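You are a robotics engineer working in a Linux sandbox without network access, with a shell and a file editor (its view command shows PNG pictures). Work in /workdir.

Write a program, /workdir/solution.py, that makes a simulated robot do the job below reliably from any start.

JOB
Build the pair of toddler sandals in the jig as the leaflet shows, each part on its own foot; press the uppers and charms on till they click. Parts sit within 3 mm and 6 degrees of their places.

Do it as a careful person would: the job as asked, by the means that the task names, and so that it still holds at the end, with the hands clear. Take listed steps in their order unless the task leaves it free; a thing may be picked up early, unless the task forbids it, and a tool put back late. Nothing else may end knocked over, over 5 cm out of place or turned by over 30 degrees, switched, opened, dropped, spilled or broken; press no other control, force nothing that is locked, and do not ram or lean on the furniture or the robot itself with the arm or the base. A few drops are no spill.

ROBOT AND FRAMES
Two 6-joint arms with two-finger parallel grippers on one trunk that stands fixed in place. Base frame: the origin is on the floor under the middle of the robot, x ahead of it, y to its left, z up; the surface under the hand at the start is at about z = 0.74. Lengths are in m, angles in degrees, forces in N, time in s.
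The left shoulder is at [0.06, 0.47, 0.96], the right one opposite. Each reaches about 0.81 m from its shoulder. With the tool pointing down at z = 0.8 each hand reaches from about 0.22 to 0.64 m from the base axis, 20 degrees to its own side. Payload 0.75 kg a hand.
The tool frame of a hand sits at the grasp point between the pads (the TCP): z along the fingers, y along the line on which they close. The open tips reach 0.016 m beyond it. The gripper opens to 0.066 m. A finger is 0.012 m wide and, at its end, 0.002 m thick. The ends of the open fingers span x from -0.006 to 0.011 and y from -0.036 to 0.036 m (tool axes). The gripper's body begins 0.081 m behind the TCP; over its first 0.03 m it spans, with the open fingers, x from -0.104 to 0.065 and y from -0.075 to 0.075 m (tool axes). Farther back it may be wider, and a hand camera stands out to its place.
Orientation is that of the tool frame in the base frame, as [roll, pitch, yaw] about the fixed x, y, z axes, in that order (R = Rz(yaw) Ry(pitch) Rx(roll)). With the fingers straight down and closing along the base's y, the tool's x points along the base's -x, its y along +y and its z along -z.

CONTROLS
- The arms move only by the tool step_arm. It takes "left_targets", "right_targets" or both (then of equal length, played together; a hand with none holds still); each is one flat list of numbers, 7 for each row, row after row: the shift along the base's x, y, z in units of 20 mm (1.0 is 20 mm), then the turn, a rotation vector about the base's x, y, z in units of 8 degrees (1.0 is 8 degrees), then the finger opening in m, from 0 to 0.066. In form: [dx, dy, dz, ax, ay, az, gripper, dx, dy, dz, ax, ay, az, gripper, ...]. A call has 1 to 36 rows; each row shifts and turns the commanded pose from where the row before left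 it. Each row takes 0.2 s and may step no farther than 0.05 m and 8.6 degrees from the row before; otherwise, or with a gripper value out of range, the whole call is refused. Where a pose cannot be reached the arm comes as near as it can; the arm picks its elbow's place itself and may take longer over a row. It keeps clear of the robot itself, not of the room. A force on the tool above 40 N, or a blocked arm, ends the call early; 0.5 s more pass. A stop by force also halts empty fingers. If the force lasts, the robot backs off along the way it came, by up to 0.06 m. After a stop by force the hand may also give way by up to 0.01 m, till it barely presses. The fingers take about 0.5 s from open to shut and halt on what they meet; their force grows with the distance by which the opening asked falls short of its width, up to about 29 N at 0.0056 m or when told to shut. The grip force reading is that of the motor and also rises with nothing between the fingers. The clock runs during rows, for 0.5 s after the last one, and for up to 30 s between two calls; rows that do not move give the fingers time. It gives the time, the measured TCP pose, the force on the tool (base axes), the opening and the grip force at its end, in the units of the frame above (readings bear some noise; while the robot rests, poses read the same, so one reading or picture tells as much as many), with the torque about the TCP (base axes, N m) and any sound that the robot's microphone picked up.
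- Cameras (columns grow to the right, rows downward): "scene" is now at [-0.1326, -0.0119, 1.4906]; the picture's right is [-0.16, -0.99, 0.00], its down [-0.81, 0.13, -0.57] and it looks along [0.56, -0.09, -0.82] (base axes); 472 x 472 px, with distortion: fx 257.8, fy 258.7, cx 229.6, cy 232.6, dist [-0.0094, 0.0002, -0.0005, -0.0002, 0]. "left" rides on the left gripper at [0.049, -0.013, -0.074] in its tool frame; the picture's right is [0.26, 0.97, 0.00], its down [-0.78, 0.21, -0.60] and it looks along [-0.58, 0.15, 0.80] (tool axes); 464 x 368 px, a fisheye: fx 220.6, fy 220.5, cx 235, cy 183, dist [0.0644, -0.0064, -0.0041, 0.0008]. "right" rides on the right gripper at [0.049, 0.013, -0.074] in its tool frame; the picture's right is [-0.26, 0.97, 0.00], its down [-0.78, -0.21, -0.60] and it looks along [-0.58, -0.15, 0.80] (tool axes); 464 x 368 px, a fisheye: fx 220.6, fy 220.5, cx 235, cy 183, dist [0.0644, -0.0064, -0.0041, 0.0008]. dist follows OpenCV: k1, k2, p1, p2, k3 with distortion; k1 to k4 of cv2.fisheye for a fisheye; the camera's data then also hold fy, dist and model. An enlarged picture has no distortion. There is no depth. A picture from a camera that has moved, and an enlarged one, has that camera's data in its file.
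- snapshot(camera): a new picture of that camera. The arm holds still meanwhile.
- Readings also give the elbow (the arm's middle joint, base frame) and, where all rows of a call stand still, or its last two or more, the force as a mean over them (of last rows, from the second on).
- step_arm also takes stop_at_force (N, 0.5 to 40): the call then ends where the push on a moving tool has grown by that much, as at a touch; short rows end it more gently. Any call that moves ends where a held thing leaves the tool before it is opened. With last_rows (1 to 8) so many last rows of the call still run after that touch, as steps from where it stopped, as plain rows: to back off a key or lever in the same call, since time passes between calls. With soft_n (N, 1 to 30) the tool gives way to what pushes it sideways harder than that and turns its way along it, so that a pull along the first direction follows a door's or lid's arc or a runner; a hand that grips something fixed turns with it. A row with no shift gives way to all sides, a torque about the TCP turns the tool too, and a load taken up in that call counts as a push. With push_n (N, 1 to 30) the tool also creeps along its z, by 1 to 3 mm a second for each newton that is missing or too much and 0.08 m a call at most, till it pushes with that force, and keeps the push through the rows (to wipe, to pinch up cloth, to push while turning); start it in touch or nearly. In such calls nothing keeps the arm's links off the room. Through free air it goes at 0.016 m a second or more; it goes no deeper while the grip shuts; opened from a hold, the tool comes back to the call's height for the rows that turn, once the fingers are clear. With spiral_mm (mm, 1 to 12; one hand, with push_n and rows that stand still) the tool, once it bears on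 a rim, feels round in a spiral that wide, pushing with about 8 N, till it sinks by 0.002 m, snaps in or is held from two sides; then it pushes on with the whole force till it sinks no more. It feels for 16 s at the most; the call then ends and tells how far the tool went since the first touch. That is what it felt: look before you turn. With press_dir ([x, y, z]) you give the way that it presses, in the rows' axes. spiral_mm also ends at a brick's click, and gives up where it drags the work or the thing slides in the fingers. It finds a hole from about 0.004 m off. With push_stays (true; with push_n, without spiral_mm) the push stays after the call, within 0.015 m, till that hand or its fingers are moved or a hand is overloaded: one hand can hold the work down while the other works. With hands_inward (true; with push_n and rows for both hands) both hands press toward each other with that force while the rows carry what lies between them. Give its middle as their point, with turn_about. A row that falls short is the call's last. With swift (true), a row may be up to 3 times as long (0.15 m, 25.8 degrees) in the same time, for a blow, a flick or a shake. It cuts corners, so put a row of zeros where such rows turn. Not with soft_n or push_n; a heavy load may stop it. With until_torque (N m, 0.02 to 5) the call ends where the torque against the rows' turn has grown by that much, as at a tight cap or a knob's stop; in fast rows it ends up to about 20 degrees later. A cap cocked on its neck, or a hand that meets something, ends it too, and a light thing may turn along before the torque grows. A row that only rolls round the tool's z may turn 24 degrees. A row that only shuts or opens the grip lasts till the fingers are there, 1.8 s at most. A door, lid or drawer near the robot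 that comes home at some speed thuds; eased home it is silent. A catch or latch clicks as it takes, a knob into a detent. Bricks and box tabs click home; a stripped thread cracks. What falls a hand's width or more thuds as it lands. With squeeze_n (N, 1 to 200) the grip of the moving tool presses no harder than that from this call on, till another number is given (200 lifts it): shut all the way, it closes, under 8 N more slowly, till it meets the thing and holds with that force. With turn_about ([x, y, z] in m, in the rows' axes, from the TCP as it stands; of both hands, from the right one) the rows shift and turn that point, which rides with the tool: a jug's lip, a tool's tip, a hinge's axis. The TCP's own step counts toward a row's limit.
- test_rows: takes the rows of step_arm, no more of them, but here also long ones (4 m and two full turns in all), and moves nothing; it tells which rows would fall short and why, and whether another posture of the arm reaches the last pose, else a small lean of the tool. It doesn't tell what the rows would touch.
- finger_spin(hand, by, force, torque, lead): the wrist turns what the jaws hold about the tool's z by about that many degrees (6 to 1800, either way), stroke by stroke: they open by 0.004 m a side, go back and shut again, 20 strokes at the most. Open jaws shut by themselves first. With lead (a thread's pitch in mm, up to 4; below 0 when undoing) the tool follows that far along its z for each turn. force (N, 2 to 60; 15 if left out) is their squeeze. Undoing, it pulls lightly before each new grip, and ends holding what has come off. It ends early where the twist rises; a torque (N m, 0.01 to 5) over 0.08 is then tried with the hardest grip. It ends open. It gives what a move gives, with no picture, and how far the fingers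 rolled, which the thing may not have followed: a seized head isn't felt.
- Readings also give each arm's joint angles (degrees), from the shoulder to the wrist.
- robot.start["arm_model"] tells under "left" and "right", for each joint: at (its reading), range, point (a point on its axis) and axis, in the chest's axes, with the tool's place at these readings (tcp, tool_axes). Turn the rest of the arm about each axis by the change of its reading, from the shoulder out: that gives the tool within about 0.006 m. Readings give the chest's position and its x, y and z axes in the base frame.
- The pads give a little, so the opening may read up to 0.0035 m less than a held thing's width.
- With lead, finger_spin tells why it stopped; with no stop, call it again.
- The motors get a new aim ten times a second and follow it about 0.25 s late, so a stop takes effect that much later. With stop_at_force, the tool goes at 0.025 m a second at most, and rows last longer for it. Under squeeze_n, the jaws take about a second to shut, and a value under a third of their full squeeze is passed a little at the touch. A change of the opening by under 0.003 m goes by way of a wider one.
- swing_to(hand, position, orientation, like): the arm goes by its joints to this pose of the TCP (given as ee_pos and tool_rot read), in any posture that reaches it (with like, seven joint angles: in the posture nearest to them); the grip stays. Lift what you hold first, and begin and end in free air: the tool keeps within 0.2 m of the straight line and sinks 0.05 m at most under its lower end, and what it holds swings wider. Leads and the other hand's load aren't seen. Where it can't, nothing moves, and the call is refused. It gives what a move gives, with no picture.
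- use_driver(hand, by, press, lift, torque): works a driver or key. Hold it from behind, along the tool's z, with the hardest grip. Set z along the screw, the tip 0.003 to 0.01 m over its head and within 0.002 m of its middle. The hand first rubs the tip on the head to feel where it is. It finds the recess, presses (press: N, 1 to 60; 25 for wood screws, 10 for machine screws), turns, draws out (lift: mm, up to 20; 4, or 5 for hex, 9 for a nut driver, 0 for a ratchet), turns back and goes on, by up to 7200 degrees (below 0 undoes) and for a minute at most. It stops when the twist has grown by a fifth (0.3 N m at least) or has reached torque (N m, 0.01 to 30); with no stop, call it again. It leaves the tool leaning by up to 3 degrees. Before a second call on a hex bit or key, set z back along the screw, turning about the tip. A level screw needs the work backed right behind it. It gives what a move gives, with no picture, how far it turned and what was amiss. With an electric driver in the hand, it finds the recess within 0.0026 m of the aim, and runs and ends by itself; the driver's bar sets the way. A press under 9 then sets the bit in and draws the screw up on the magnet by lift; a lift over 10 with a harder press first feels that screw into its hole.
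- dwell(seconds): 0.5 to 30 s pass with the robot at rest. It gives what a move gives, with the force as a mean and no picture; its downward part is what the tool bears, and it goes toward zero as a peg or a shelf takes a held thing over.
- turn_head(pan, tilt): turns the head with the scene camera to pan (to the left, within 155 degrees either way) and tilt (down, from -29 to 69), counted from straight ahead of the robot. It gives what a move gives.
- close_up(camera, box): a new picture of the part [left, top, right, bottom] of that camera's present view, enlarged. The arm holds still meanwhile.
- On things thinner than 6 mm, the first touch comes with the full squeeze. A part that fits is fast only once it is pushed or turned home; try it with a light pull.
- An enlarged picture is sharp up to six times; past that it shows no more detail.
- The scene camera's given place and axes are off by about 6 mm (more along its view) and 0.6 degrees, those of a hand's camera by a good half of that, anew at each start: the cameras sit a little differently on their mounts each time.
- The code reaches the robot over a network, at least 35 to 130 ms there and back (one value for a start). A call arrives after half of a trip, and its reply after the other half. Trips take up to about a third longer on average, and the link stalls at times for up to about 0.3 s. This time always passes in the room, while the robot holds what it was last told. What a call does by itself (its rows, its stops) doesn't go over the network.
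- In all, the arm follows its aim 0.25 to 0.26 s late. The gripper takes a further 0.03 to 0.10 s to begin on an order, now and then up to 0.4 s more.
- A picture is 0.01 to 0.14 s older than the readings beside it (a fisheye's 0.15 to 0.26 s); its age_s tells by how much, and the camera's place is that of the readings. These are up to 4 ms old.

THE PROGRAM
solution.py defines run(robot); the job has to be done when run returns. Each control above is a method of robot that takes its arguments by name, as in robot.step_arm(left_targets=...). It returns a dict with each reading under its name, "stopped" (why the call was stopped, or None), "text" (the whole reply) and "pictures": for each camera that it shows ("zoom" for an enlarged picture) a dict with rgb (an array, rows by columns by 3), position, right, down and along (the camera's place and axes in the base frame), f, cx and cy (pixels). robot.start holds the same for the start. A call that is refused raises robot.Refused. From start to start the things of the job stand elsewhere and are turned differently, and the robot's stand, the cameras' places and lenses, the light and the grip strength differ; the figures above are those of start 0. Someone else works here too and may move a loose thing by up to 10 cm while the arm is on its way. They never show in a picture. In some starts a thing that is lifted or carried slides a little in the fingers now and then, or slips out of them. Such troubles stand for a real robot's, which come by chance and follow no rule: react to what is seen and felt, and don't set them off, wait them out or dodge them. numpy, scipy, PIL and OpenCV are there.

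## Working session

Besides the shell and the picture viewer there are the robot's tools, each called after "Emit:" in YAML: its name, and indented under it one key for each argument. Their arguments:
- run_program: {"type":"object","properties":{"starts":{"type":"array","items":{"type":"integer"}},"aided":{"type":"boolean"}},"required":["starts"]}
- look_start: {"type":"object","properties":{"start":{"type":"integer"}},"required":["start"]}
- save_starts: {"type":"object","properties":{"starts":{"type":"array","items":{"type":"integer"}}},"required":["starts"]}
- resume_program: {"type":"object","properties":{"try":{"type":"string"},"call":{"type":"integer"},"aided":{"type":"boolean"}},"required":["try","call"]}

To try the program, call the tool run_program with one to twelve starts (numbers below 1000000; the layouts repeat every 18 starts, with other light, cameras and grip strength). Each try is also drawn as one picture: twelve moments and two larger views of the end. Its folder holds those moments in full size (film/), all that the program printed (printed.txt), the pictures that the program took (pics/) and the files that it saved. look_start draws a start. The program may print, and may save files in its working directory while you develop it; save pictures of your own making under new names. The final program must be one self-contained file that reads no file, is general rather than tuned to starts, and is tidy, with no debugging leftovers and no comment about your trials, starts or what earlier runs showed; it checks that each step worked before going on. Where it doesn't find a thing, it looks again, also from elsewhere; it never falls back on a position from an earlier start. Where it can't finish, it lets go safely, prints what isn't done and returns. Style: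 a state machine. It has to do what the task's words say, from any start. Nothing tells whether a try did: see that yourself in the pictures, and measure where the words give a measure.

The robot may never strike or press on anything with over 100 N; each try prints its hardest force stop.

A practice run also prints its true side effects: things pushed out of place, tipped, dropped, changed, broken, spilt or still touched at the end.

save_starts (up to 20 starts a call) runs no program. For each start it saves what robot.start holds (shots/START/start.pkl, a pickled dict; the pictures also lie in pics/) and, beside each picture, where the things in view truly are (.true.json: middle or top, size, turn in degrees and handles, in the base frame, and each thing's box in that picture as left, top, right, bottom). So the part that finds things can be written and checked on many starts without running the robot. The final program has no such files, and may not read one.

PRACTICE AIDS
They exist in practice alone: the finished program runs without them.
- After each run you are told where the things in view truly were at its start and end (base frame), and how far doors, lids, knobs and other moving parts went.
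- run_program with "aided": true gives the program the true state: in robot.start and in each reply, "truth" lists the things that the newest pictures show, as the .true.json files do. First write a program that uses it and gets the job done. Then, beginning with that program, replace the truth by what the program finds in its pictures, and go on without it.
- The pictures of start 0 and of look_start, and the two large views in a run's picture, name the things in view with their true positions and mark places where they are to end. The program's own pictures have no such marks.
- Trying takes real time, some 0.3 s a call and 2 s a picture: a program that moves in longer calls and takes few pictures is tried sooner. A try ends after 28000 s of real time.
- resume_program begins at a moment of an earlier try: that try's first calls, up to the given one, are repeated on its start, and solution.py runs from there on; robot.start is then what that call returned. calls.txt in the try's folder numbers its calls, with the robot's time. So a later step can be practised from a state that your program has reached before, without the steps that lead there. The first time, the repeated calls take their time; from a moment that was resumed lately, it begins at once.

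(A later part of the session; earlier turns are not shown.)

```bash
cd /workdir; cat src/70_arm.py; cat src/params.json; cat dev/exp_res.py; cat dev/harness.py
```

```text
# ---------------------------------------------------------------- one arm

WIDEST = 0.066
HOVER = 0.06  # the height from which a hand comes straight down to a thing
SAG = np.array([0, 1.6, 0.64, 0.5, 0.45, 0])  # degrees by which gravity pulls each joint off its command
FRICTION = np.array([0.33, 0.42, 0.37, 0.1, 0.07, 0.15])  # degrees by which each joint trails its command
SHOULDER_FRICTION = 0.38  # what the shoulder's load adds to that
STIFFNESS = np.array([200, 270, 230, 60, 120, 25])  # N m to the radian
# what the readings don't tell: the joints' zeros, the arm's stand, the tool's seat and an error that varies with posture
DRIFT = spread(0.9, 0.9, 0.25, 0.25)
UNKNOWNS = np.r_[np.full(6, 1.2), spread(6, 3, 0.15, 0.15), spread(1, 1, 0.3, 0.3), DRIFT]


def read_pose(reply, hand):
    return pose(reply[hand + '_ee_pos'], Rotation.from_euler('xyz', reply[hand + '_tool_rot'], degrees=True).as_matrix())


class Mishap(Exception):
    """A move ended early: the hand met something or lost its load."""


class OutOfReach(Mishap):
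    """A move asks for a pose that the arm can't take."""


class Ear:
    """Keeps count of the snaps that hold. A pop is a snap that comes undone."""

    def __init__(self):
        self.holding, self.clicked = 0, False

    def listen(self, reply):
        for sound in re.findall('snap|click|pop', str(reply.get('heard'))):
            self.holding += -1 if sound == 'pop' else 1
            self.clicked |= sound != 'pop'
        return reply


class Arm:
    """Moves a hand to true poses. Each picture of its camera teaches it how far its readings are off."""

    def __init__(self, robot, hand, ear):
        self.robot, self.hand, self.side, self.ear = robot, hand, SIDES[hand], ear
        self.take(robot.start)
        self.opening = WIDEST
        self.command = read_pose(robot.start, hand)
        self.gain = None
        self.stated_mount = inverse(self.command) @ Picture(robot.start['pictures'][hand]).stated
        self.mount = pose((0.0485, -0.0129 * self.side, -0.074), turn('z', 90 - 14.85 * self.side) @ turn('x', -36.65))
        self.errors, self.covariance, self.looked_at = np.zeros(24), np.diag(UNKNOWNS ** 2), self.q
        self.lag = np.zeros(6)
        self.held, self.hold, self.hold_doubt, self.parked = None, None, None, False

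    def take(self, reply):
        self.reply = self.ear.listen(reply)
        self.q = np.delete(reply[self.hand + '_joint angles'], 2)
        self.read(read_pose(reply, self.hand))
        self.width = reply[self.hand + '_width']
        self.force = np.array(reply[self.hand + '_wrist_force'])

    def read(self, T):
        """Works out the joints' readings from the tool's, which are finer."""
        q = joints_at(self.side, T)
        self.q = q if np.isfinite(q).all() else self.q

    # -- where the tool truly is

    def _memory(self, q):
        return np.exp(-np.sum(((q - self.looked_at) / 35) ** 2))

    def true_at(self, q, errors=None):
        e = self.errors if errors is None else errors
        return twist(e[6:12]) @ tool_at(self.side, q + e[:6]) @ twist(e[12:18] + self._memory(q) * e[18:])

    def tool(self):
        return self.true_at(self.q)

    def joints_for(self, T):
        """The readings at which the tool is truly at T."""
        e = self.errors
        q = self.looked_at
        for _ in range(3):
            q = joints_at(self.side, inverse(twist(e[6:12])) @ T @ inverse(twist(e[12:18] + self._memory(q) * e[18:]))) - e[:6]
        return q

    def reaches(self, T):
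        """Tells whether the tool can get to a pose and rise from it."""
        return all(leeway(self.joints_for(above(T, height))) > 2.5 for height in (0, HOVER))

    def expect(self):
        """Carries the estimate over to the present posture; gives the tool's pose, its slopes and its covariance."""
        keep = np.r_[np.ones(18), np.full(6, self._memory(self.q))]
        self.errors, self.looked_at = self.errors * keep, self.q
        self.covariance = self.covariance * np.outer(keep, keep)
        self.covariance[18:, 18:] += np.diag(DRIFT ** 2) * (1.1 - keep[-1] ** 2)
        T = self.tool()
        slopes = np.array([untwist(inverse(T) @ self.true_at(self.q, self.errors + 1e-5 * d)) / 1e-5 for d in np.eye(24)]).T
        return T, slopes, slopes @ self.covariance @ slopes.T

    def learn(self, expected, seen, covariance):
        T, slopes, before = expected
        gain = self.covariance @ slopes.T @ np.linalg.inv(before)
        self.errors = self.errors + gain @ untwist(inverse(T) @ seen)
        self.covariance = self.covariance - gain @ (before - covariance) @ gain.T
        self.errors[18:] += untwist(inverse(self.tool()) @ seen)

    # -- its camera

    def snapshot(self):
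        time.sleep(0.5)  # a picture is older than the readings
        data = self.ear.listen(self.robot.snapshot(camera=self.hand))['pictures'][self.hand]
        if self.gain is None:
            self.gain = wood_gain(data['rgb'])
        picture = Picture(data, self.gain)
        picture.mount = self.mount
        self.read(picture.stated @ inverse(self.stated_mount))
        MOVES.append(dict(hand=self.hand, late=self.q))  #LOG
        return picture

    def zoom(self, view, eye, point, half):
        """An enlarged picture of what lies within `half` of a point, taken where `view` was."""
        side = min(half * view.sharpness(eye, point), view.size[1] / 2 - 1)
        centre = np.clip(view.where(eye, point), side, view.size - side)
        reply = self.ear.listen(self.robot.close_up(camera=self.hand, box=np.r_[centre - side, centre + side].tolist()))
        picture = Picture(reply['pictures']['zoom'], view.gain)
        picture.mount = self.mount @ inverse(view.stated) @ picture.stated
        return picture

    def fingers(self):
        return Body(fingers_mesh(self.width), np.eye(4), carried=True, mute=True)

    def calibrate(self):
        """Finds how the camera sits on the hand, from the fingers at two openings."""
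        camera, doubt = self.mount, np.diag(spread(3, 3, 0.3, 0.3) ** 2)
        for opening in (WIDEST, 0.012):
            self.grip(opening)
            picture = self.snapshot()
            picture.mount = np.eye(4)
            fingers = Body(fingers_mesh(self.width), np.eye(4))
            camera, doubt = fit([picture], camera, doubt, [fingers], (16, 10, 6, 4, 2.5), spacing=3)
            print('calibrate', self.hand, self.width, fingers.support, untwist(inverse(self.mount) @ camera) * [1e3, 1e3, 1e3, 57.3, 57.3, 57.3])  #LOG
        self.mount = camera

    # -- moving

    def swing(self, T):
        """Goes to a pose by the robot's own means, which also sets the command to a known value."""
        angles = Rotation.from_matrix(T[:3, :3]).as_euler('xyz', degrees=True)
        self.take(self.robot.swing_to(hand=self.hand, position=T[:3, 3].tolist(), orientation=angles.tolist(),
                                      like=np.insert(joints_at(self.side, T), 2, 0).tolist()))
        self.command = T

    def send(self, commands, swift=False, **options):
        """Steps the command through some poses."""
        if not np.isfinite(commands).all():
            raise OutOfReach('a pose is out of reach')
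        rows, scale = [], 3 if swift else 1
        for T in commands:
            distance, angle = gap(self.command, T)
            n = int(max(distance / 0.048, angle / 8.3) / scale) + 1
            spin = np.degrees(Rotation.from_matrix(T[:3, :3] @ self.command[:3, :3].T).as_rotvec())
            rows += [np.r_[(T[:3, 3] - self.command[:3, 3]) / 0.02 / n, spin / 8 / n, self.opening]] * n
            self.command = T
        if swift:
            options['swift'] = True
        for first in range(0, len(rows), 36):
            self.take(self.robot.step_arm(**{self.hand + '_targets': np.ravel(rows[first:first + 36]).tolist()}, **options))
            short = any('out of reach' in key for key in self.reply)
            if self.reply['stopped'] or short:  # the robot has then changed its command
                self.command = tool_at(self.side, self.command_for(self.q, 0))
                raise Mishap(self.reply['stopped']) if self.reply['stopped'] else OutOfReach('the arm fell short')

    def command_for(self, q, way):
        """The command that brings the joints to q when they get there in the given directions."""
        pull = levers(q)
        friction = FRICTION + SHOULDER_FRICTION * np.abs(pull) * (np.arange(6) == 1)
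        return q - SAG * pull + way * friction + self.lag

    def follow(self, path, swift=False):
        """Goes through some sets of joint readings, and ends on a command that lets no joint creep on."""
        steps = np.diff([self.q, *path], axis=0)
        if not (leeway(path[-1]) > 0.7 and np.abs(steps).max() < 90):
            raise OutOfReach('a joint would pass its end')
        ways = np.clip(steps / 0.03, -1, 1)
        start = self.q  #LOG
        commands = [tool_at(self.side, self.command_for(q, way)) for q, way in zip(path, ways)]
        self.send(commands + commands[-1:] * 3 + [tool_at(self.side, self.command_for(path[-1], 0))], swift)
        MOVES.append(dict(hand=self.hand, start=start, path=np.array(path), ways=ways, end=self.q, force=self.force, lag=self.lag, t=self.reply['time']))  #LOG

    def line(self, T, step=0.012):
        """Takes the tool straight to a pose, slowing down at the end."""
        start = self.tool()
        distance, angle = gap(start, T)
        n = int(max(distance / step, angle / 6)) + 2
        shares = np.linspace(0, 1, n + 1)[1:]
        self.follow([self.joints_for(blend(start, T, s)) for s in (shares + np.sin(shares * np.pi / 2)) / 2])

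    def miss(self, T, height_counts=0.5):
        """How far the tool is off a pose; a degree counts as a millimetre."""
        tool = self.tool()
        return np.linalg.norm(np.r_[(T - tool)[:3, 3] * (1, 1, height_counts), gap(T, tool)[1] * MM])

    def settle(self, T, tolerance, height_counts=0.5):
        """Goes to a pose in free air, and corrects what the joints' friction leaves of the way."""
        self.line(T)
        misses = [self.miss(T) / MM]  #LOG
        for slack in (1, 1.3, 1.6, 2):
            if self.miss(T, height_counts) < slack * tolerance:
                break
            self.lag = np.clip(self.lag + 0.4 * (self.joints_for(T) - self.q), -0.25, 0.25)
            self.line(T)
            misses.append(self.miss(T) / MM)  #LOG
        print('      settle', np.array(misses))  #LOG

    def over(self, T):
        """How far the tool is above a pose."""
        return (self.tool() - T)[2, 3]

    def lower(self, T, stride):
        """Goes down to a pose a stride at a time, and ends early where the tool doesn't follow."""
        start = self.over(T)
        for height in np.linspace(start, 0, int(max(start, 0) / stride) + 2)[1:]:
            self.line(above(T, height), step=0.004)
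            if self.over(T) > height + 0.003:
                break

    def rise(self, height):
        self.line(above(self.tool(), height), step=0.015)

    def bearing(self, q, force, way=None):
        """The command at which the tool bears straight down with about this force on what it touches at the readings q."""
        torque = np.degrees(jacobian(self.side, q)[2]) * -force
        way = np.clip(torque, -1, 1) if way is None else way
        return tool_at(self.side, self.command_for(q, way) + np.degrees(torque / STIFFNESS))

    def press(self, force):
        T = self.bearing(self.q, force)
        self.send([blend(self.command, T, 0.5), T, T])

    def rub(self, poses, force, until=None):
        """Draws the tool through some poses, bearing on what it touches, at most till a test holds."""
        path = [self.q] + [self.joints_for(T) for T in poses]
        commands = [self.bearing(q, force, np.clip((q - before) / 0.03, -1, 1)) for before, q in zip(path, path[1:])]
        stretch = 6 if until else len(commands)
        for first in range(0, len(commands), stretch):
            self.send(commands[first:first + stretch])
            if until and until():
                break

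    def wiggle(self, centre, radius, force, until=None):
        """Feels round a pose, at the tool's present height, in a spiral out and in again."""
        t = np.linspace(0, 1, 36)
        spiral = radius * np.sin(np.pi * t) * np.array([np.cos(7 * np.pi * t), np.sin(7 * np.pi * t), 0 * t])
        self.rub([shifted(centre, shift + UP * self.over(centre)) for shift in spiral.T], force, until)

    def grip(self, opening, squeeze=200):
        self.opening = float(np.clip(opening, 0, WIDEST))
        self.send([self.command], squeeze_n=squeeze)
{"outline": [-2.879, -79.934, 7.807, -78.964, 15.178, -75.285, 21.128, -69.018, 24.603, -60.855, 24.225, -52.542, 22.764, -44.672, 22.065, -36.732, 21.587, -28.781, 21.501, -20.847, 21.85, -13.139, 23.583, -5.484, 26.002, 2.019, 28.571, 9.639, 30.721, 17.57, 31.461, 25.795, 31.391, 33.886, 31.257, 41.81, 30.969, 49.821, 30.709, 57.933, 29.021, 66.141, 24.846, 73.37, 18.036, 77.99, 10.18, 79.669, 2.177, 79.638, -5.495, 78.232, -12.707, 75.105, -18.994, 70.617, -23.942, 64.933, -27.217, 58.14, -28.707, 50.55, -29.596, 42.673, -30.72, 34.801, -31.205, 26.94, -31.086, 19.058, -30.418, 11.117, -29.366, 3.255, -28.261, -4.644, -27.168, -12.587, -26.51, -20.628, -25.946, -28.646, -25.501, -36.668, -25.072, -44.673, -24.817, -52.657, -24.217, -60.417, -21.584, -67.785, -16.377, -73.875, -11.764, -76.901], "pegs": [-23.457, 46.651, 25.143, 46.766, -24.031, 5.759, 21.644, 5.761, -19.095, -50.136, 18.182, -50.381], "peg": [2.222, 28.048, 30.818, 2.628], "ball hole": [0.048, 28.743, 14.555, 15.567], "heel hole": [0.14, -52.123, 11.591, 13.58], "ball cushion": [13.7, 14.7], "heel cushion": [10.8, 12.8], "star": [11.32, 10.966, 10.062, 8.806, 7.556, 6.568, 6.207], "flower": [11.0, 10.895, 10.587, 10.098, 9.46, 8.717, 7.92], "clover": [10.99,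 10.893, 10.65, 10.242, 9.628, 8.827, 7.117], "heart": [0.655, 0.65, 0.0], "socket": [5.376, 8.303], "stud": [7.5, 2.0, 3.5, 5.0], "toe cap": [38.493, -30.586, 30.967, 28.498, 50.024, -28.952, 30.379, 28.17, 60.357, -26.655, 29.834, 25.72, 68.638, -19.931, 27.033, 21.161, 74.603, -13.339, 22.867, 13.649, 79.725, 0.51, 11.119, 1.207], "toe cap shell": [2.88, 2.71, 1.292, 0.49], "toe cap stud": [1.1, 50.6, 30.0], "strap": [-7.809000000000001, -27.665, 22.856, 39.913, 7.601999999999999, -29.599, 27.453, 38.665, 18.948, -30.897, 30.785, 36.742], "strap shell": [2.909, 2.337, 1.366, 1.426], "strap stud": [-1.15, 6.1, 41.0], "heel cup": [-27.184, -40.923, 26.212, -26.058, -44.939, 28.837, -26.007, -52.986, 32.89, -25.349, -61.181, 36.602, -22.372, -68.839, 38.194, -16.688, -74.953, 39.456, -9.218, -79.193, 40.393, -0.799, -80.146, 40.623, 7.588, -78.947, 40.346, 14.819, -74.822, 39.642, 20.399, -68.586, 38.27, 23.501, -60.673, 36.619, 23.15, -52.646, 32.921, 21.522, -44.821, 29.002, 20.202, -34.932, 22.566, 20.554, -28.286, 16.814], "heel cup shell": [3.034, 1.059, -2.184], "jig": [109.798, 109.496, 9.782, 56.506, 5.205, 0.379], "jig line": [0.815], "jig pins": [-44.1, 88.7, -91.1, 49.2, -20.7, 49.2, -86.9, -34.8, -29.1, -34.8, -50.9, -78.8, 56.5, 88.7, 20.7, 49.2, 91.1, 49.2, 29.1, -34.8, 86.9, -34.8, 61.5, -78.8], "jig pin": [3.5, 0.0, 3.5, 5.0, 1.2, 9.0], "jig letters": [-28.262, -93.785, 23.992, 24.925, -0.177, -29.516, -93.992, 24.173, 24.32, -0.131], "sole letter L": [-1.399, -21.736, 18.059, 18.764, -0.123], "sole letter R": [-2.49, -21.971, 17.198, 17.625, 0.007], "toe cap letters L": [-16.069, 50.823, 12.349, 9.925, 0.98, 17.967, 50.958, 12.352, 10.07, 0.426], "toe cap letters R": [-16.607, 50.781, 10.697, 8.486, 0.926, 17.644, 50.693, 10.643, 8.329, -0.011], "strap letters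 L": [-17.521, 5.603999999999999, 12.356, 9.122, -0.802, 15.957, 5.603, 12.351, 11.346, 2.521], "strap letters R": [-17.727, 5.4799999999999995, 10.873, 8.091, -0.157, 15.302, 5.651, 10.624, 9.231, 1.42], "heel cup letter L": [-2.871, 19.133, 19.633, 17.587, 0.079], "heel cup letter R": [-1.773, 18.802, 17.56, 20.32, 0.116], "finger": [16.516, -1.875, 7.832, -0.004, 2.166, -22.446, -16.341, 15.438, 4.078, 19.705, -36.338, -21.478, 18.319, 5.515, 25.053, -41.444, -23.346, 23.207, 6.034, 25.375, -45.703, -24.885, 26.517, 6.479, 25.836, -50.321, -26.697, 26.894, 6.984, 26.31, -54.283, -26.414, 25.095, 7.404, 26.753, -57.017, -24.014, 22.183, 7.97, 27.057, -58.503, -19.394, 18.408, 7.85, 26.938, -80.4, -19.279, 18.523, 7.85, 26.938], "glyph L": [-7.289, -10.16, 7.187, -10.175, 7.178, -6.668, -3.169, -6.639, -3.005, 10.037, -7.147, 10.016], "glyph R": [-9.259, -10.038, -4.875, -10.02, -4.94, -2.414, -0.236, -2.496, 4.363, -10.063, 9.253, -10.029, 3.906, -1.719, 6.88, 0.151, 8.128, 3.986, 7.021, 7.62, 4.412, 9.535, 0.814, 10.068, -9.292, 10.029], "glyph R eye": [-4.959, 0.922, 0.609, 0.97, 2.937, 1.633, 3.832, 3.806, 2.992, 5.956, 0.392, 6.624, -4.966, 6.671]}def BEGIN(job,start):
    for a in job.arms: a.swing(read_pose(start,a.hand))
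    job.part=job.bench.part(*PART); job.unchecked=True
    job.leg=None
    return job.inspect
import pickle, glob, os, sys, traceback
np.set_printoptions(precision=2,suppress=True,linewidth=220)
MOVES=[]
cv2.setNumThreads(1)
TNAME={'instep strap':'strap'}
def _kind(name):
    if name.endswith('cushion'): return name,None
    if 'charm' in name: return next((c for c in CHARMS if c in name),name),None
    if name.split()[0] not in ('left','right'): return name,None
    k=name.split(' ',1)[1]; return TNAME.get(k,k),name[0].upper()
class Spy:
    def __init__(s,robot): s._r=robot; s.calls=0; s.start=robot.start; s.Refused=robot.Refused; s.time=robot.start['time']; s.truth=None; s.keys=set(robot.start); s.trail=[]
    def __getattr__(s,name):
        f=getattr(s._r,name)
        def g(**k):
            s.calls+=1; r=f(**k); s.time=r.get('time',s.time)
            if r.get('truth') is not None and r.get('pictures'): s.truth=r['truth']
            new={k for k in set(r)-s.keys if 'times' not in k and 'joints allow' not in k and 'mean' not in k and k!='taken'}
            if new: print('NEW KEYS',{n:str(r[n])[:100] for n in new}); s.keys|=new
            for l in r.get('text','').split('\n'):
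                if any(w in l for w in ('click','sound','heard','thud','slip')): print(f'   [{s.calls}] TEXT',l[:200])
            if r.get('stopped'): print(f'   [{s.calls}] STOP',r['stopped'])
            return r
        return g
class DevJob(Job):
    nlook=0
    def log(s,*a): print(f'[{s.spy.calls} {s.spy.time:.0f}s {time.time()-s.t0:.0f}r]',*a,flush=True)
    def off(s,D):
        d=untwist(D); return np.r_[d[:3]/MM,np.degrees(d[3:])]
    def true_of(s,p,T):
        tr=s.spy.truth
        if not tr: return None
        if isinstance(tr,dict): tr=tr.get('things',tr)
        c=[t for t in tr if _kind(t['name'])[0]==p.kind and _kind(t['name'])[1] in (None,p.foot)]
        if not c: return None
        m=apply(T,p.mesh.middle); return min(c,key=lambda t:np.linalg.norm(np.array(t['centre'])-m))
    def vs_truth(s,p,T):
        t=s.true_of(p,T)
        if t is None: return ''
        m=apply(T,p.mesh.middle)
        return f"true-est {(np.array(t['centre'])-m)/MM} yaw {wrap(t['yaw']-yaw_of(T),KINDS[p.kind][1]):.1f} tilt {t['tilt']}"
    def log_look(s,arm,pictures,expected,eye,bodies,subject,blur):
        msg=f"look#{s.nlook} {arm.hand} blur {blur:.1f} d {s.off(inverse(expected[0])@eye)} "+' '.join(f"{p.foot}{p.kind[:4]}:{b.support:.2f}/{b.seen}" for p,b in bodies.items() if b.seen>10 and p is not subject)
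        if subject in bodies:
            b=bodies[subject]
            if b.carried: msg+=f"\n      held {b.support:.2f}/{b.seen} moved {s.off(inverse(arm.hold)@b.T)} {s.vs_truth(subject,eye@b.T)}"
            else: msg+=f"\n      focus {b.support:.2f}/{b.seen} moved {s.off(inverse(subject.T)@b.T)} {s.vs_truth(subject,b.T)}"
        s.log(msg)
        D=dict(pics=[{k:v for k,v in p.__dict__.items() if k not in('rgb','_maps')} for p in pictures],expected=expected,eye=eye,q=arm.q,hand=arm.hand,width=arm.width,truth=s.spy.truth,
               parts=[(p.kind,p.foot,p.shape,p.state,p.T,b.T,b.doubt) for p,b in bodies.items() if not b.carried],focus=subject and not arm.held and (subject.kind,subject.foot),
               held=arm.held and (arm.held.shape,arm.hold,bodies[arm.held].T,bodies[arm.held].doubt),calls=s.spy.calls)
        os.makedirs('looks',exist_ok=True); pickle.dump(D,open(f'looks/{s.nlook:03d}.pkl','wb')); s.nlook+=1
    def log_scout(s,picture,eye,point,body):
        s.log('scouted',point,body and (round(body.score,2),round(body.support,2),body.askew,round(tilt_of(body.T)),body.middle()),body and s.vs_truth(s.part,body.T))
        os.makedirs('scouts',exist_ok=True); s.nscout+=1
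        pickle.dump(dict(pic={k:v for k,v in picture.__dict__.items() if k not in('rgb','_maps')},eye=eye,point=point,T=body and body.T,shape=s.part.shape,width=s.arm.width,truth=s.spy.truth,known=[(p.kind,p.foot,p.state,p.T) for p in s.bench.known()],table=s.bench.table,leaflet=s.bench.leaflet),open(f'scouts/{s.nscout:03d}.pkl','wb'))
    nscout=0
    PLAIN=(np.ndarray,int,float,str,bool,type(None),np.floating,np.integer,np.bool_)
    def dump(s):
        pl=lambda o:{k:v for k,v in o.__dict__.items() if isinstance(v,s.PLAIN)}
        b=s.bench
        D=dict(time=s.spy.time,calls=s.spy.calls,job={k:v for k,v in pl(s).items() if k!='t0'},bench=pl(b),view={k:v for k,v in b.view.__dict__.items() if k!='_maps'},parts=[pl(p) for p in [b.jig]+b.parts],arms=[pl(a) for a in s.arms],
               pos=[a.reply[a.hand+'_ee_pos'] for a in s.arms],arm=s.arm and s.arm.hand)
        os.makedirs('states',exist_ok=True); pickle.dump(D,open(f'states/{s.spy.calls:04d}.pkl','wb')); pickle.dump(MOVES,open('moves.pkl','wb'))
    def restore(s,start):
        best=None
        for f in [RESTORE] if RESTORE else sorted(glob.glob('/workdir/runs/*/states/*.pkl'),key=os.path.getmtime)[::-1][:400]:
            D=pickle.load(open(f,'rb'))
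            e=abs(D['time']-start['time'])/1000+min(np.linalg.norm(np.subtract(p,start[h+'_ee_pos'])) for p,h in zip(D['pos'],SIDES) if h==(D['arm'] or 'left'))
            if best is None or e<best[0]-1e-9: best=(e,f,D)
        e,f,D=best; print('RESTORE',f,e); b=s.bench
        s.__dict__.update(D['job']); b.__dict__.update(D['bench']); b.view=Picture.__new__(Picture); b.view.__dict__.update(D['view'],_maps={})
        b.jig.__dict__.update(D['parts'][0])
        for d in D['parts'][1:]: b.part(d['kind'],d['foot']).__dict__.update(d)
        if int(f.split('/')[3][:3])<=20:
            for p in b.parts:
                if p.T is not None and p.kind=='toe cap': p.T=p.T@pose(np.array([-0.3*(1 if p.foot=='L' else -1),-2.4,0])*MM)
        for a,d in zip(s.arms,D['arms']): a.__dict__.update(d); a.take(start)
        s.ear.holding=len(b.fastened())
        s.spy.calls=D['calls']; s.arm=next((a for a in s.arms if a.hand==D['arm']),None)
    def choose(s):
        s.dump()
        if STOP_AFTER and s.bench.part(*STOP_AFTER).state=='placed': return s.finish
        if ORDER: s.bench.parts=sorted(s.bench.parts,key=lambda p:ORDER(p,s))
        if s.spy.time>LIMIT or s.mishaps>5: print('HARD STOP'); return None
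        return Job.choose(s)
LIMIT=2300; STOP_AFTER=None; ORDER=None; RESTORE=None; BEGIN=None
def run(robot):
    spy=Spy(robot)
    if robot.start['time']>0.5: spy.start=dict(robot.start,pictures=pickle.load(open('/workdir/shots/0/start.pkl','rb'))['pictures'])
    job=DevJob(spy); job.spy=spy; job.t0=time.time()
    out=sys.stdout; sys.stdout=open('log.txt','w',buffering=1)
    try:
        if robot.start['time']>0.5:
            job.restore(robot.start); job.prepare=job.choose
            if BEGIN: job.prepare=lambda:BEGIN(job,robot.start)
        job.run()
    except Exception: traceback.print_exc(file=sys.stdout); traceback.print_exc(file=out,limit=-3)
    sys.stdout=out; print(open('log.txt').read().strip().split('\n')[-1][:300])
    pickle.dump(MOVES,open('moves.pkl','wb'))
```

```bash
cd /workdir; sed -n 296,445p src/90_job.py; cat runs/035_start111/log.txt | cut -c1-260
```

```text
            return self.approach
        self.leg = plan_righting(self.bench, self.arms, part) if part.toppled() else Route(self.bench, self.arms, part).first_leg()
        self.log('CHOOSE', part.name, self.leg and self.leg.route)  #LOG
        return self.approach if self.leg else self.choose if part.state == 'placed' else self.make_way

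    def make_way(self):
        """There is no way for the part. Where loose parts are to blame, one of them is laid elsewhere first."""
        part = self.part
        if part.toppled():
            stops = [part.T]
        else:
            leg = Route(self.bench, self.arms, part, ignored=self.bench.loose()).first_leg()
            stops = leg.stops if leg else []
        if stops and self.clears(stops, 0.02):
            return self.approach
        return self.lose if part.kind in UPPERS else self.drag

    # -- states: finding a part again

    def lose(self):
        """The part isn't where or as it was thought to be. When that happens again, it may have fallen."""
        part = self.part
        if part.state == 'placed':
            return self.choose
        part.misses += 1
        part.T, part.fallen = None, part.fallen or part.misses > 1
        return self.search

    def search(self):
        bench, part = self.bench, self.part
        for arm in self.arms:
            self.park(arm)
        tiles = bench.tiles()
        bench.refresh(tiles)
        self.log('SEARCH missing', [p.name for p in self.bench.parts if p.T is None])  #LOG
        if part is None or part.T is not None and not (part.fallen and part.misses % 2):
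            return self.choose
        part.T = None  # from afar a part that lies on another may seem to lie on the table
        self.spots = [point for tile, _ in tiles for point in bench.traces(tile, bench.eye, part)]
        self.spots += [part.last_seen] * (part.last_seen is not None)
        if part.misses > 2 or not self.spots:
            self.spots += [np.array([x, y, TABLE]) for y in np.linspace(-0.5, 0.5, 6) for x in (0.32, 0.55)]
        part.misses += 1
        return self.scout

    def scout(self):
        """Looks from close by for a part that may have fallen over, or onto something."""
        bench, part = self.bench, self.part
        if not self.spots:
            return self.choose
        self.log('SCOUT', part.name, self.spots[0], len(self.spots))  #LOG
        if not self.peek(self.spots.pop(0)):
            return self.scout
        arm, radius = self.arm, part.mesh.radius
        (view, *_), eye = self.look(arm)
        for point in bench.traces(view, eye, part):
            picture = view if part.kind in SOLES else arm.zoom(view, eye, point, 1.7 * radius + 0.015)
            if part.kind in CUSHIONS and part.faults < 12 and self.found_in_hole(picture, eye, point):
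                return self.inspect if self.peek(self.part.middle()) else self.choose
            others = bench.screens(point, 2 * radius + 0.04) + [arm.fingers()]
            body = identify(picture, eye, *part.shape, point, 0.01 + 0.7 * radius, others, Terrain(bench))
            self.log_scout(picture, eye, point, body)  #LOG
            twins = [p.middle() for p in bench.known() if p.kind == part.kind]
            if (body and body.score > max(0.55, 0.7 - 0.05 * part.misses)
                    and all(np.linalg.norm(body.middle() - twin) > 0.4 * radius for twin in twins)):
                part.T, part.askew, part.fallen, part.examined = body.T, body.askew, True, False
                return self.choose
        return self.scout

    def found_in_hole(self, picture, eye, point):
        """Tells whether the lost cushion has fallen into its own hole, or into that of its twin, whose place it then takes."""
        part = self.part
        for twin in self.bench.parts:
            seat = self.bench.seat(twin) if twin.kind == part.kind and twin.state == 'loose' else None
            if seat is not None and np.linalg.norm((point - seat[:3, 3])[:2]) < 0.04 and overlap(picture, eye, part.kind, seat)[0] > 0.6:
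                part.T, part.fallen = twin.T, twin.fallen
                twin.T, twin.state, twin.last_seen, self.part = seat, 'placed', seat[:3, 3], twin
                return True
        return False

    def drag(self):
        """Draws a flat part that no grasp reaches nearer, under the fingertips."""
        part, plan = self.part, plan_drag(self.bench, self.arms, self.part)
        planned = part.T
        if not self.reach(plan, TOUCHING):
            return self.approach if self.clears([part.T], 0.05) else self.lose
        arm, tool, pull = plan
        self.look(arm, part)
        if part.support > 0.4 and gap(planned, part.T)[0] < 0.008:
            self.stroke(part.T @ inverse(planned) @ tool, pull, 5)
            arm.rise(HOVER)
        part.T = None
        return self.search

    def stroke(self, tool, move, force):
        """Sets the fingertips on something at a pose, and makes a move (in the room's axes) while they bear on it."""
        arm = self.arm
        arm.settle(above(tool, 0.008), 1.2 * MM)
        arm.lower(tool, 0.005)
        arm.press(force)
        self.log('stroke', arm.force, (arm.tool() - tool)[:3, 3] / MM)  #LOG
        start = arm.tool()
        arm.rub([blend(start, move @ start, min(share, 1)) for share in np.linspace(0, 1.2, 19)[1:]], force)
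        self.log('stroked', arm.force, (arm.tool() - tool)[:3, 3] / MM, yaw_of(arm.tool() @ inverse(start)), yaw_of(move))  #LOG

    # -- states: picking up

    def approach(self):
        part, leg = self.part, self.leg
        self.use(leg.arm)
        arm, planned = self.arm, part.T
        arm.opening = leg.wide
        self.travel(arm, above(part.T @ leg.grasp.T, HOVER))
        self.look(arm, part)
        distance, angle = gap(planned, part.T)
        if distance > 0.008 or angle > 8:
            return self.choose
        return self.grasp if part.support > 0.4 else self.lose

    def grasp(self):
        part, leg, arm = self.part, self.leg, self.arm
        height, planned = 0.022 if part.kind in UPPERS else 0.012, part.T
        arm.line(above(part.T @ leg.grasp.T, height))
        self.look(arm, part)
        distance, angle = gap(planned, part.T)
        if part.support < 0.4 or distance > 0.008 or angle > 20:
            arm.rise(HOVER - height)
            return self.lose if part.support < 0.4 else self.choose
        tool = part.T @ leg.grasp.T
        if arm.miss(above(tool, height)) > 1.2 * MM:
            arm.settle(above(tool, height), 1.2 * MM)
        arm.settle(tool, 1.2 * MM, height_counts=1.4 if part.kind in CUSHIONS else 0.5)
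        if part.kind in CUSHIONS and arm.over(tool) > 0.5 * MM:  # a pinch on its rounded upper edge would shoot it off
            arm.line(above(tool, -0.4 * MM))
        self.log('at grasp', round(arm.over(tool) / MM, 1), self.off(inverse(tool) @ arm.tool()), arm.force)  #LOG
        arm.hold, self.taken_at = inverse(arm.tool()) @ part.T, arm.tool()
        if not leg.upright():
            part.shunned.append((arm, leg.grasp))
        if part.kind in CUSHIONS:
            arm.grip(0, squeeze=6)
        arm.grip(0)
        self.log('gripped', arm.width, round(leg.grasp.width, 4), arm.reply[arm.hand + '_grasp_force'])  #LOG
        if abs(arm.width - leg.grasp.width) > min(0.004, 0.75 * leg.grasp.width):
            arm.grip(leg.wide)
            arm.rise(HOVER)
            return self.lose
        self.ear.clicked = part.state == 'placed'
        arm.held, part.state, arm.hold_doubt = part, 'held', hold_doubt(part, arm.hold)
        if self.ear.clicked:
            return self.press
RESTORE /workdir/runs/033_start111/st439.pkl 1.0012048783293306
[443 648s 6r] look#49 right blur 1.2 d [-0.42  0.34 -0.4   0.04  0.06  0.15] Ljig:0.63/301 Louts:0.68/40 Routs:0.06/133 Lmids:1.00/79 Rmids:0.29/428 Lball:0.91/22 Rfoot:0.86/109 Lclov:0.65/17
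      focus 0.96/139 moved [ 4.64 -1.46  3.42  2.1  -0.46  1.62] true-est [ 0.82 -8.43 -0.25] yaw 2.3 tilt 6
[443 648s 6r] INSPECT right ball cushion placed [ 4.64 -1.46  3.42  2.1  -0.46  1.62] 0.96 False 0
      sandal R 0.95 199 aside 8.2 proud 7.3 yaw 3.7
[443 648s 7r] RESEAT [ 0.57 -0.1   0.77] [-0.99 -5.82 -0.  ] right
      settle [1.94 1.72 0.49]
[450 665s 21r] stroke [3.5 1.4 5.8] [ 0.27  0.35 -0.31]
[451 670s 28r] stroked [2.  2.6 4.2] [-5.27 -8.19 -1.33] 0.3686354509005117 0.0
[455 677s 40r] look#50 right blur 2.6 d [-1.79  0.06  1.1  -0.02  0.52  0.39] Ljig:0.81/262 Louts:0.76/49 Routs:0.18/99 Lmids:1.00/165 Rmids:0.63/472 Lball:0.95/22 Rfoot:0.98/133
      focus 0.99/131 moved [ 2.16 -0.36  2.2   0.96  6.68  0.94] true-est [ 0.9  -8.1   1.01] yaw 2.7 tilt 6
[455 677s 40r] INSPECT right ball cushion placed [ 2.16 -0.36  2.2   0.96  6.68  0.94] 0.99 False 0
      sandal R 0.95 127 aside 5.7 proud 5.0 yaw 2.9
[455 677s 41r] RESEAT [ 0.57 -0.1   0.77] [-0.29 -4.28 -0.  ] right
      settle [0.57]
[460 692s 54r] stroke [3.  0.9 5.4] [-0.22  0.47  0.44]
[461 696s 63r] stroked [-2.1 -0.6  4.6] [-5.04 -6.87  0.03] 0.2596170835318436 0.0
[465 704s 74r] look#51 right blur 1.2 d [-0.54  0.14 -0.22  0.07  0.11  0.1 ] Ljig:0.73/317 Louts:0.71/42 Routs:0.37/68 Lmids:1.00/163 Rmids:0.68/477 Lball:0.91/22 Rfoot:0.97/130
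      focus 0.89/80 moved [ 1.36  0.33  1.8   0.96  4.17 -1.07] true-est [ 0.57 -8.12  1.39] yaw 3.7 tilt 6
[465 704s 74r] INSPECT right ball cushion placed [ 1.36  0.33  1.8   0.96  4.17 -1.07] 0.89 False 0
      sandal R 0.95 136 aside 4.5 proud 4.3 yaw 2.3
[465 704s 74r] RESEAT [ 0.57 -0.1   0.77] [ 0.46 -3.12 -0.  ] right
      settle [1.2]
[470 720s 88r] stroke [2.2 1.1 9.4] [0.01 0.1  0.65]
[471 724s 93r] stroked [1.  1.  4.6] [-2.32 -3.62  0.95] 0.30587392271845343 0.0
[475 732s 103r] look#52 right blur 1.1 d [ 0.19  0.66  0.31  0.13 -0.05 -0.03] Ljig:0.81/265 Louts:0.83/42 Routs:0.43/70 Lmids:0.99/165 Rmids:0.69/483 Lball:0.95/22 Rfoot:0.98/130
      focus 0.33/27 moved [ 1.1   1.03  0.4  -0.32  0.98 -0.58] true-est [ 0.37 -8.63  2.78] yaw 2.2 tilt 6
[475 732s 103r] INSPECT right ball cushion placed [0. 0. 0. 0. 0. 0.] 0.33 False 0
      sandal R 0.93 137 aside 3.8 proud 4.1 yaw 1.8
[475 732s 103r] RESEAT [ 0.57 -0.1   0.77] [ 1.43 -2.25 -0.  ] right
      settle [2.48 0.84]
[481 748s 113r] stroke [2.  0.  7.4] [0.16 0.59 0.97]
[482 752s 117r] stroked [-0.6 -0.1  4.3] [ 2.51 -4.13 -2.32] -0.007707726584051602 0.0
[486 760s 128r] look#53 right blur 1.3 d [ 0.53  0.31 -0.03  0.02 -0.13 -0.14] Ljig:0.83/258 Louts:0.80/46 Routs:0.93/68 Lmids:1.00/157 Rmids:0.90/497 Lball:1.00/21 Rfoot:0.99/128
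      focus 0.98/112 moved [ 0.46 -0.41  0.68  1.09  0.09 -1.66] true-est [-0.18 -8.93 -0.5 ] yaw 2.3 tilt 0
[486 760s 128r] INSPECT right ball cushion placed [ 0.46 -0.41  0.68  1.09  0.09 -1.66] 0.98 False 0
      sandal R 0.99 141 aside 0.4 proud 0.9 yaw 0.2
      trace 0.05580471927442261 0.78624195
      trace 0.054445956441371145 0.8018151
      trace 0.05866211005543217 0.77285033
[486 760s 128r] overlap 1.0 0.0 [0. 0. 0.] yaw -1.2 0.79 0.8372739333795566 true-est [ 0.24 -8.11  0.18] yaw 0.9 tilt 0
not done: left heel cushion, right heel cushion, left footbed, right footbed, left toe cap, right toe cap, left heel cup, right heel cup, left strap, right strap, left clover, left star, right flower, right heart
```

```bash
cd /workdir; cat src/60_bench.py; grep -n "def plan_touch" -A45 src/80_plan.py
```

```text
# ---------------------------------------------------------------- the bench and what lies on it

# the leaflet's steps in their order, and its charms: the foot and the upper that each one goes on
STEPS = ('outsole', 'midsole', 'ball cushion', 'heel cushion', 'footbed', 'toe cap', 'heel cup', 'strap')
CHARM_PLACES = {'clover': ('L', 'toe cap'), 'star': ('L', 'strap'), 'flower': ('R', 'toe cap'), 'heart': ('R', 'strap')}
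FEET = {'L': 'left', 'R': 'right'}
SEARCH_ORDER = (('grey', ('jig',)), ('navy', ('toe cap', 'heel cup')), ('orange', ('strap',)), ('teal', ('footbed',)),
                ('cyan', UPPERS), ('brown', ('outsole',)), ('white', ('midsole',)), ('yellow', ('ball cushion', 'star')),
                ('purple', ('heel cushion',)), ('green', ('clover',)), ('pink', ('flower',)), ('red', ('heart',)))
CONFUSABLE = ({'teal', 'cyan'}, {'brown', 'orange'}, {'orange', 'red'}, {'red', 'pink'})


class Part:
    """A thing of the job. T is its pose in the room, or None while that is not known."""

    def __init__(self, kind, foot):
        self.kind, self.foot = kind, foot
        self.shape = (kind, foot if foot in feet_of(kind) else 'L')
        self.mesh = mesh_for(*self.shape)
        self.name = kind if kind == 'jig' else f'{FEET[foot]} {kind}'
        self.colours = {KINDS[kind][0], 'cyan'} if kind in UPPERS else {KINDS[kind][0]}
        self.small = self.mesh.radius < SMALL
        self.T, self.state, self.support = None, 'loose', 0.0
        self.examined = False  # a hand's camera has told its foot and its lie
        self.fallen = False  # it may lie in any way and on anything
        self.askew = False  # it doesn't lie level
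        self.last_seen = None
        self.tries = self.misses = self.faults = self.reseats = 0
        self.shunned = []  # the holds in which it wouldn't stay or go home

    def middle(self):
        return apply(self.T, self.mesh.middle)

    def toppled(self):
        return tilt_of(self.T) > (8 if self.small else 30)

    def doubt(self, in_focus):
        """How far a new picture may correct its pose."""
        if self.kind == 'jig':
            return None
        yaw = np.degrees(1 / (self.mesh.radius / MM))
        if self.state == 'placed':
            return flat_doubt(self.T, 1.5, 2 * yaw, 1.5, yaw) if in_focus else flat_doubt(self.T, 0.4, 0.4 * yaw)
        if in_focus:
            return flat_doubt(self.T, 3, 3 * yaw, 3, 2 * yaw) if self.askew else flat_doubt(self.T, 3, 3 * yaw)
        return flat_doubt(self.T, 1, yaw)


class Bench:
    """The table as the scene camera shows it."""

    def __init__(self, robot):
        self.robot = robot
        self.jig = Part('jig', 'L')
        self.parts = [Part(kind, foot) for kind in STEPS for foot in FEET]
        self.parts += [Part(kind, foot) for kind, (foot, _) in CHARM_PLACES.items()]
        self.table = self.leaflet = None
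        self.blocked = []  # points at which a part could not be set down

    def part(self, kind, foot):
        return next(p for p in self.parts if (p.kind, p.foot) == (kind, foot))

    def known(self):
        return [p for p in [self.jig] + self.parts if p.T is not None and p.state != 'held']

    def due(self):
        """The part whose turn it is."""
        return next((p for p in self.parts if p.state != 'placed'), None)

    def loose(self):
        return [p for p in self.known() if p.state == 'loose' and p is not self.jig]

    def crowding(self, part, points, reach):
        """The other loose parts that lie beside or over some points of a part, within some reach; the nearest first."""
        others = [p for p in self.loose() if p is not part and p.middle()[2] > points[:, 2].min()]
        room = {p: np.linalg.norm(apply(p.T, p.mesh.cloud(4 * MM)[0])[:, None, :2] - points[:, :2], axis=2).min() for p in others}
        return sorted((p for p in others if room[p] < reach), key=room.get)

    def fastened(self):
        return [p for p in self.parts if p.state == 'placed' and p.kind in CLICKING]

    def screens(self, point, reach, without=None):
        """Bodies for the known things round a point, to tell what they hide."""
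        return [Body(p.mesh, p.T, mute=True) for p in self.known()
                if p is not without and np.linalg.norm(p.middle() - point) < p.mesh.radius + reach]

    def furniture(self):
        """Outlines and heights of the robot's own stand and of the leaflet."""
        blocks = [(np.array([(-0.1, -1), (0.18, -1), (0.18, 1), (-0.1, 1)]), 0.83)]
        blocks += [(oval((SHOULDER[0], SHOULDER[1] * side), 0.11), 1.05) for side in SIDES.values()]
        if self.leaflet is not None:
            a, b = self.leaflet
            along = (a - b) / np.linalg.norm(a - b)
            back = np.array([along[1], -along[0]])
            a, b = a + 0.012 * along - 0.008 * back, b - 0.012 * along - 0.008 * back
            blocks.append((np.array([a, b, b + 0.17 * back, a + 0.17 * back]), TABLE + 0.33))
        return blocks

    def seat(self, part):
        """Where a part belongs, given where the things that bear it are."""
        if part.kind in CHARMS:
            upper = self.part(CHARM_PLACES[part.kind][1], part.foot)
            return upper.T @ pose(UP * S[upper.kind + ' stud'][2] * MM)
        mirror = np.array([1 if part.foot == 'L' else -1, 1, 1]) * MM
        if part.kind == 'outsole':
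            _, _, thick, foot_x, foot_y, _ = S['jig']
            return self.jig.T @ pose(mirror * (-foot_x, foot_y, thick))
        xy = {'ball cushion': S['ball hole'], 'heel cushion': S['heel hole'], 'toe cap': S['toe cap stud'],
              'strap': S['strap stud'], 'heel cup': pegs()[2].mean(0)}.get(part.kind, (0, 0))
        sole = 'footbed' if part.kind in UPPERS else 'outsole' if part.kind == 'midsole' else 'midsole'
        return self.part(sole, part.foot).T @ pose(mirror * (*xy[:2], 0 if part.kind in CUSHIONS else THICK))

    def seats(self, part):
        """All poses at which a part may be let go over its seat. A cushion falls the rest of the way into its hole."""
        fall = 5.4 * MM if part.kind in CUSHIONS else 0
        return np.array([self.seat(part) @ flat(0, 0, fall, yaw) for yaw in range(0, 360, KINDS[part.kind][1])])

    def seat_near(self, part, T):
        return min((self.seat(part) @ flat(0, 0, 0, yaw) for yaw in range(0, 360, KINDS[part.kind][1])), key=lambda seat: gap(seat, T)[1])

    def sandal(self, foot, kinds=KINDS):
        """What is built of one sandal, from the outsole up."""
        return [p for p in self.parts if p.foot == foot and p.state == 'placed' and p.kind in kinds]

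    def set_sandal(self, foot, T):
        """Notes that a sandal's outsole is at a pose, with the other parts on their seats."""
        for part in self.sandal(foot):
            part.T = T if part.kind == 'outsole' else self.seat_near(part, part.T)

    def riding_pose(self, picture, eye, fingers, foot):
        """The pose of a sandal that a picture shows riding on the jig's pins; otherwise None."""
        soles = self.sandal(foot, SOLES)
        mesh, seat = soles_mesh(tuple(p.kind for p in soles), foot), self.seat(soles[0])
        others = [Body(p.mesh, p.T, mute=p is not self.jig) for p in self.known()
                  if p not in soles and np.linalg.norm(p.middle() - seat[:3, 3]) < 0.15]
        body = Body(mesh, seat, flat_doubt(seat, 5, 4, 3, 2))
        fit([picture], eye, spread(1, 1, 0.3, 0.3), [body, fingers, *others], (16, 10, 6, 4, 2.5), spacing=5)
        underside = mesh.vertices[mesh.vertices[:, 2] < MM]
        shift = apply(body.T, underside) - apply(seat, underside)
        aside, proud = np.linalg.norm(shift[:, :2], axis=1).max(), shift[:, 2].max()
        print('      sandal', foot, round(body.support, 2), body.seen, 'aside', round(aside / MM, 1), 'proud', round(proud / MM, 1), 'yaw', round(yaw_of(inverse(seat) @ body.T), 1))  #LOG
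        return body.T if body.support > 0.8 and proud < 0.011 and aside + proud > 0.0075 else None

    def overview(self, pan, tilt):
        """Turns the head and finds the table and the leaflet."""
        self.robot.turn_head(pan=pan, tilt=tilt)
        self.view = Picture(self.robot.snapshot(camera='scene')['pictures']['scene'])
        self.eye, self.view.mount = self.view.stated, np.eye(4)
        self.table, self.leaflet = find_furniture(self.view, self.eye)

    def zoom(self, point, half):
        """An enlarged picture of what lies within `half` of a point."""
        side = half * self.view.sharpness(self.eye, point)
        centre = np.clip(self.view.where(self.eye, point), side, self.view.size - side)
        reply = self.robot.close_up(camera='scene', box=np.r_[centre - side, centre + side].tolist())
        picture = Picture(reply['pictures']['zoom'], self.view.gain)
        picture.mount = inverse(self.view.stated) @ picture.stated
        return picture

    def on_table(self, picture, eye):
        """The pixels that show the table's top or what lies on it, without the leaflet."""
        pixels = np.mgrid[:picture.size[1], :picture.size[0]][::-1].transpose(1, 2, 0)
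        xy = picture.ground(eye, pixels[::4, ::4], TABLE + 0.005)[..., :2]
        inside = depth_inside(self.table, xy) > 0.008
        if self.leaflet is not None:
            inside &= depth_inside(np.r_[self.leaflet, self.leaflet[::-1] * 2 - (eye @ picture.mount)[:2, 3]], xy) < -0.015
        return cv2.resize(inside.astype(np.uint8), tuple(picture.size), interpolation=cv2.INTER_NEAREST) > 0

    def tiles(self, which=slice(None)):
        """Enlarged pictures that cover the table, each with the spot in its middle."""
        along = np.linspace(self.table[:, 1].min() + 0.17, self.table[:, 1].max() - 0.17, 4)
        spots = [np.array([self.table[:, 0].mean() - 0.06, y, TABLE]) for y in along[which]]
        return [(self.zoom(spot, 0.26), spot) for spot in spots]

    def refresh(self, tiles):
        """Searches for the loose parts that are missing or no longer where they were."""
        self.blocked = []
        for part in self.loose():
            tile, _ = min(tiles, key=lambda tile: abs(tile[1][1] - part.middle()[1]))
            body = Body(part.mesh, part.T, part.doubt(True))
            fit([tile], self.eye, None, [body, *self.screens(body.middle(), 0.1, part)], (5, 3, 2.5), spacing=3)
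            print('      refresh', part.name, round(body.support, 2), body.seen, np.round((body.T - part.T)[:2, 3] / MM, 1))  #LOG
            if body.support < 0.5:
                part.T = None
        self.search([p for p in self.parts if p.T is None], tiles)

    def traces(self, picture, eye, part):
        """Points at which a picture shows a colour of a part where nothing known has it; the largest patches first."""
        mask = np.zeros(picture.size[::-1], bool)
        for colour in part.colours:
            alike = {colour}.union(*(pair for pair in CONFUSABLE if colour in pair))
            bodies = [Body(p.mesh, p.T) for p in self.known() if p.colours & alike]
            mask |= (picture.colour_map(COLOUR[colour]) > 0.5) & ~outline_mask(picture, eye, bodies, 4)
        mask = cv2.morphologyEx((mask & self.on_table(picture, eye)).astype(np.uint8), cv2.MORPH_OPEN, np.ones((3, 3), np.uint8))
        scale = part.mesh.radius * picture.sharpness(eye, picture.ground(eye, picture.centre, TABLE))
        return [picture.ground(eye, pixel, TABLE + part.mesh.middle[2]) for pixel in blobs(mask, 0.05 * scale ** 2)[:2]]

    def search(self, wanted, tiles):
        """Looks for some parts that lie upright on the table; gives the pictures in which it found them."""
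        for part in wanted:
            part.T, part.examined, part.askew = None, False, False
        bodies = [Body(p.mesh, p.T, mute=True) for p in self.known()]
        free = [self.on_table(tile, self.eye) & ~outline_mask(tile, self.eye, bodies, 2) for tile, _ in tiles]
        sightings, pictures = [], []
        for colour, kinds in SEARCH_ORDER:
            parts = [p for p in wanted if p.kind in kinds]
            shapes = list(dict.fromkeys(p.shape for p in parts))
            for (tile, spot), unexplained in zip(tiles, free):
                mask = tile.colour_map(COLOUR[colour]) > 0.5
                for _ in range(6):
                    if sum(any(seen[s].score > 0.75 for s in shapes if s in seen) for seen in sightings) >= len(parts):
                        break
                    radius = min(p.mesh.radius for p in parts)
                    scale = radius * tile.sharpness(self.eye, spot)
                    found = blobs(mask & unexplained, 0.12 * scale ** 2)
                    if not found:
                        break
                    mask &= cv2.circle(np.ones(mask.shape, np.uint8), tuple(map(int, found[0])), int(scale / 2), 0, -1) > 0
                    point = tile.ground(self.eye, found[0], TABLE + parts[0].mesh.middle[2])
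                    picture = self.zoom(point, max(0.15, 1.5 * radius))
                    matches = self.matches(picture, shapes, point, 0.01 + 0.7 * radius, bodies)
                    if matches:
                        best = max(matches.values(), key=lambda body: body.score)
                        bodies.append(Body(best.mesh, best.T, mute=True))
                        sightings.append(matches)
                        pictures.append(picture)
                        for (other, _), pixels in zip(tiles, free):
                            pixels &= ~outline_mask(other, self.eye, [best], 3)
        scores = np.array([[seen[p.shape].score if p.shape in seen else 0 for seen in sightings] for p in wanted], ndmin=2)
        for i, j in zip(*linear_sum_assignment(scores, maximize=True)):
            if scores[i, j] > 0.75 * wanted[i].fallen:
                wanted[i].T = sightings[j][wanted[i].shape].T
        self.sightings = sightings  #LOG
        return pictures

    def matches(self, picture, shapes, point, span, bodies):
        """Those of some shapes that fit the picture near a point, other than where something known lies."""
        near = [b for b in bodies if np.linalg.norm(b.middle() - point) < b.mesh.radius + 2 * span + 0.06]
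        found = {shape: identify(picture, self.eye, *shape, point, span, near) for shape in shapes}
        return {shape: body for shape, body in found.items() if body and body.score > 0.5
                and all(np.linalg.norm(body.middle() - b.middle()) > 0.4 * min(b.mesh.radius, body.mesh.radius) for b in near)}

    def calibrate(self, pictures, reaches):
        """Sets the scene camera so that the parts, whose sizes are known, all lie on the table."""
        parts = self.known()
        poses = [flat(*p.T[:2, 3], TABLE, yaw_of(p.T)) for p in parts]
        bodies = [Body(p.mesh, T, flat_doubt(T, 20, 3)) for p, T in zip(parts, poses)]
        self.eye, _ = fit(pictures, self.eye, spread(4, 6, 0.6, 0.6), bodies, reaches, spacing=6)
        for part, body in zip(parts, bodies):
            part.T = body.T
        self.table, self.leaflet = find_furniture(self.view, self.eye)
        return bodies

    def survey(self, pan, tilt):
        """Finds the table, the jig and the parts with the head turned one way; tells whether the jig is in view."""
        self.overview(pan, tilt)
        if self.table is None:
            return False
        pictures = self.search([self.jig], self.tiles(slice(1, 3))) or self.search([self.jig], self.tiles())
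        if self.jig.T is None:
            return False
        self.calibrate(pictures, (12, 8, 5, 3, 2.5))
        pictures = self.search(self.parts, self.tiles())
        self.calibrate(pictures[::2], (4, 3, 2.5, 2.5))
        return True
415:def plan_touch(bench, arms, spots, moves=lambda arm: [np.eye(4)], best_lean=26, opening=TOUCHING):
416-    """An arm, a pose of its fingertips on one of some spots, and one of the moves that it may make from there.
417-
418-    `spots` are pairs of a point and a cost; `moves` gives them for an arm, and the one that leads most to it is best."""
419-    terrain, options, first = Terrain(bench), [], spots[0][0]
420-    poses = [(pinch(spot, angle, lean, spot[2]), cost + ((lean - best_lean) / 30) ** 2)
421-             for spot, cost in spots for angle in range(0, 360, 20) for lean in LEANS]
422-    tools, costs = map(np.array, zip(*poses))
423-    for arm in arms:
424-        inward = (SHOULDER * (1, arm.side, 1) - first) * (1, 1, 0)
425-        for move in moves(arm):
426-            gain = (apply(move, first) - first) @ inward / np.linalg.norm(inward)
427-            cost = costs + strain(arm.side, tools) + strain(arm.side, move @ tools) - 40 * gain
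428-            options += [(c, arm, tool, move) for c, tool in zip(cost, tools) if np.isfinite(c)]
429-    for _, arm, tool, move in sorted(options, key=lambda option: option[0]):
430-        way = [blend(tool, move @ tool, share) for share in (0, 0.3, 0.6, 1)]
431-        if (terrain.headroom(apply(tool, fingers_at(opening)), 3) > -MM
432-                and all(terrain.body_room(arm.side, T) > 0.008 and arm.reaches(T) for T in way)):
433-            return arm, tool, move
434-    return None
435-
436-
437-def plan_drag(bench, arms, part):
438-    """A touch that draws a flat part over free table towards an arm."""
439-    others = Terrain(bench, without=[part])
440-    outline = apply(part.T, part.mesh.cloud(8 * MM)[0]) * (1, 1, 0) + UP * (TABLE + MM)
441-
442-    def pulls(arm):
443-        inward = (SHOULDER * (1, arm.side, 1) - part.middle()) * (1, 1, 0)
444-        for veer, length in product(range(-60, 61, 20), (0.04, 0.07, 0.1)):
445-            pull = turn('z', veer) @ inward * length / np.linalg.norm(inward)
446-            swept = np.concatenate([outline + share * pull for share in (0.3, 0.6, 1)])
447-            if others.headroom(swept, 12) > 0 and depth_inside(bench.table, swept[:, :2]).min() > 0.01:
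448-                yield pose(pull)
449-
450-    along = (6, 62, -10, -30, -72) if part.kind in SOLES else (0,)
451-    return plan_touch(bench, arms, [(apply(part.T, np.array([0, y, THICK]) * MM), abs(y) / 60) for y in along], pulls)
```

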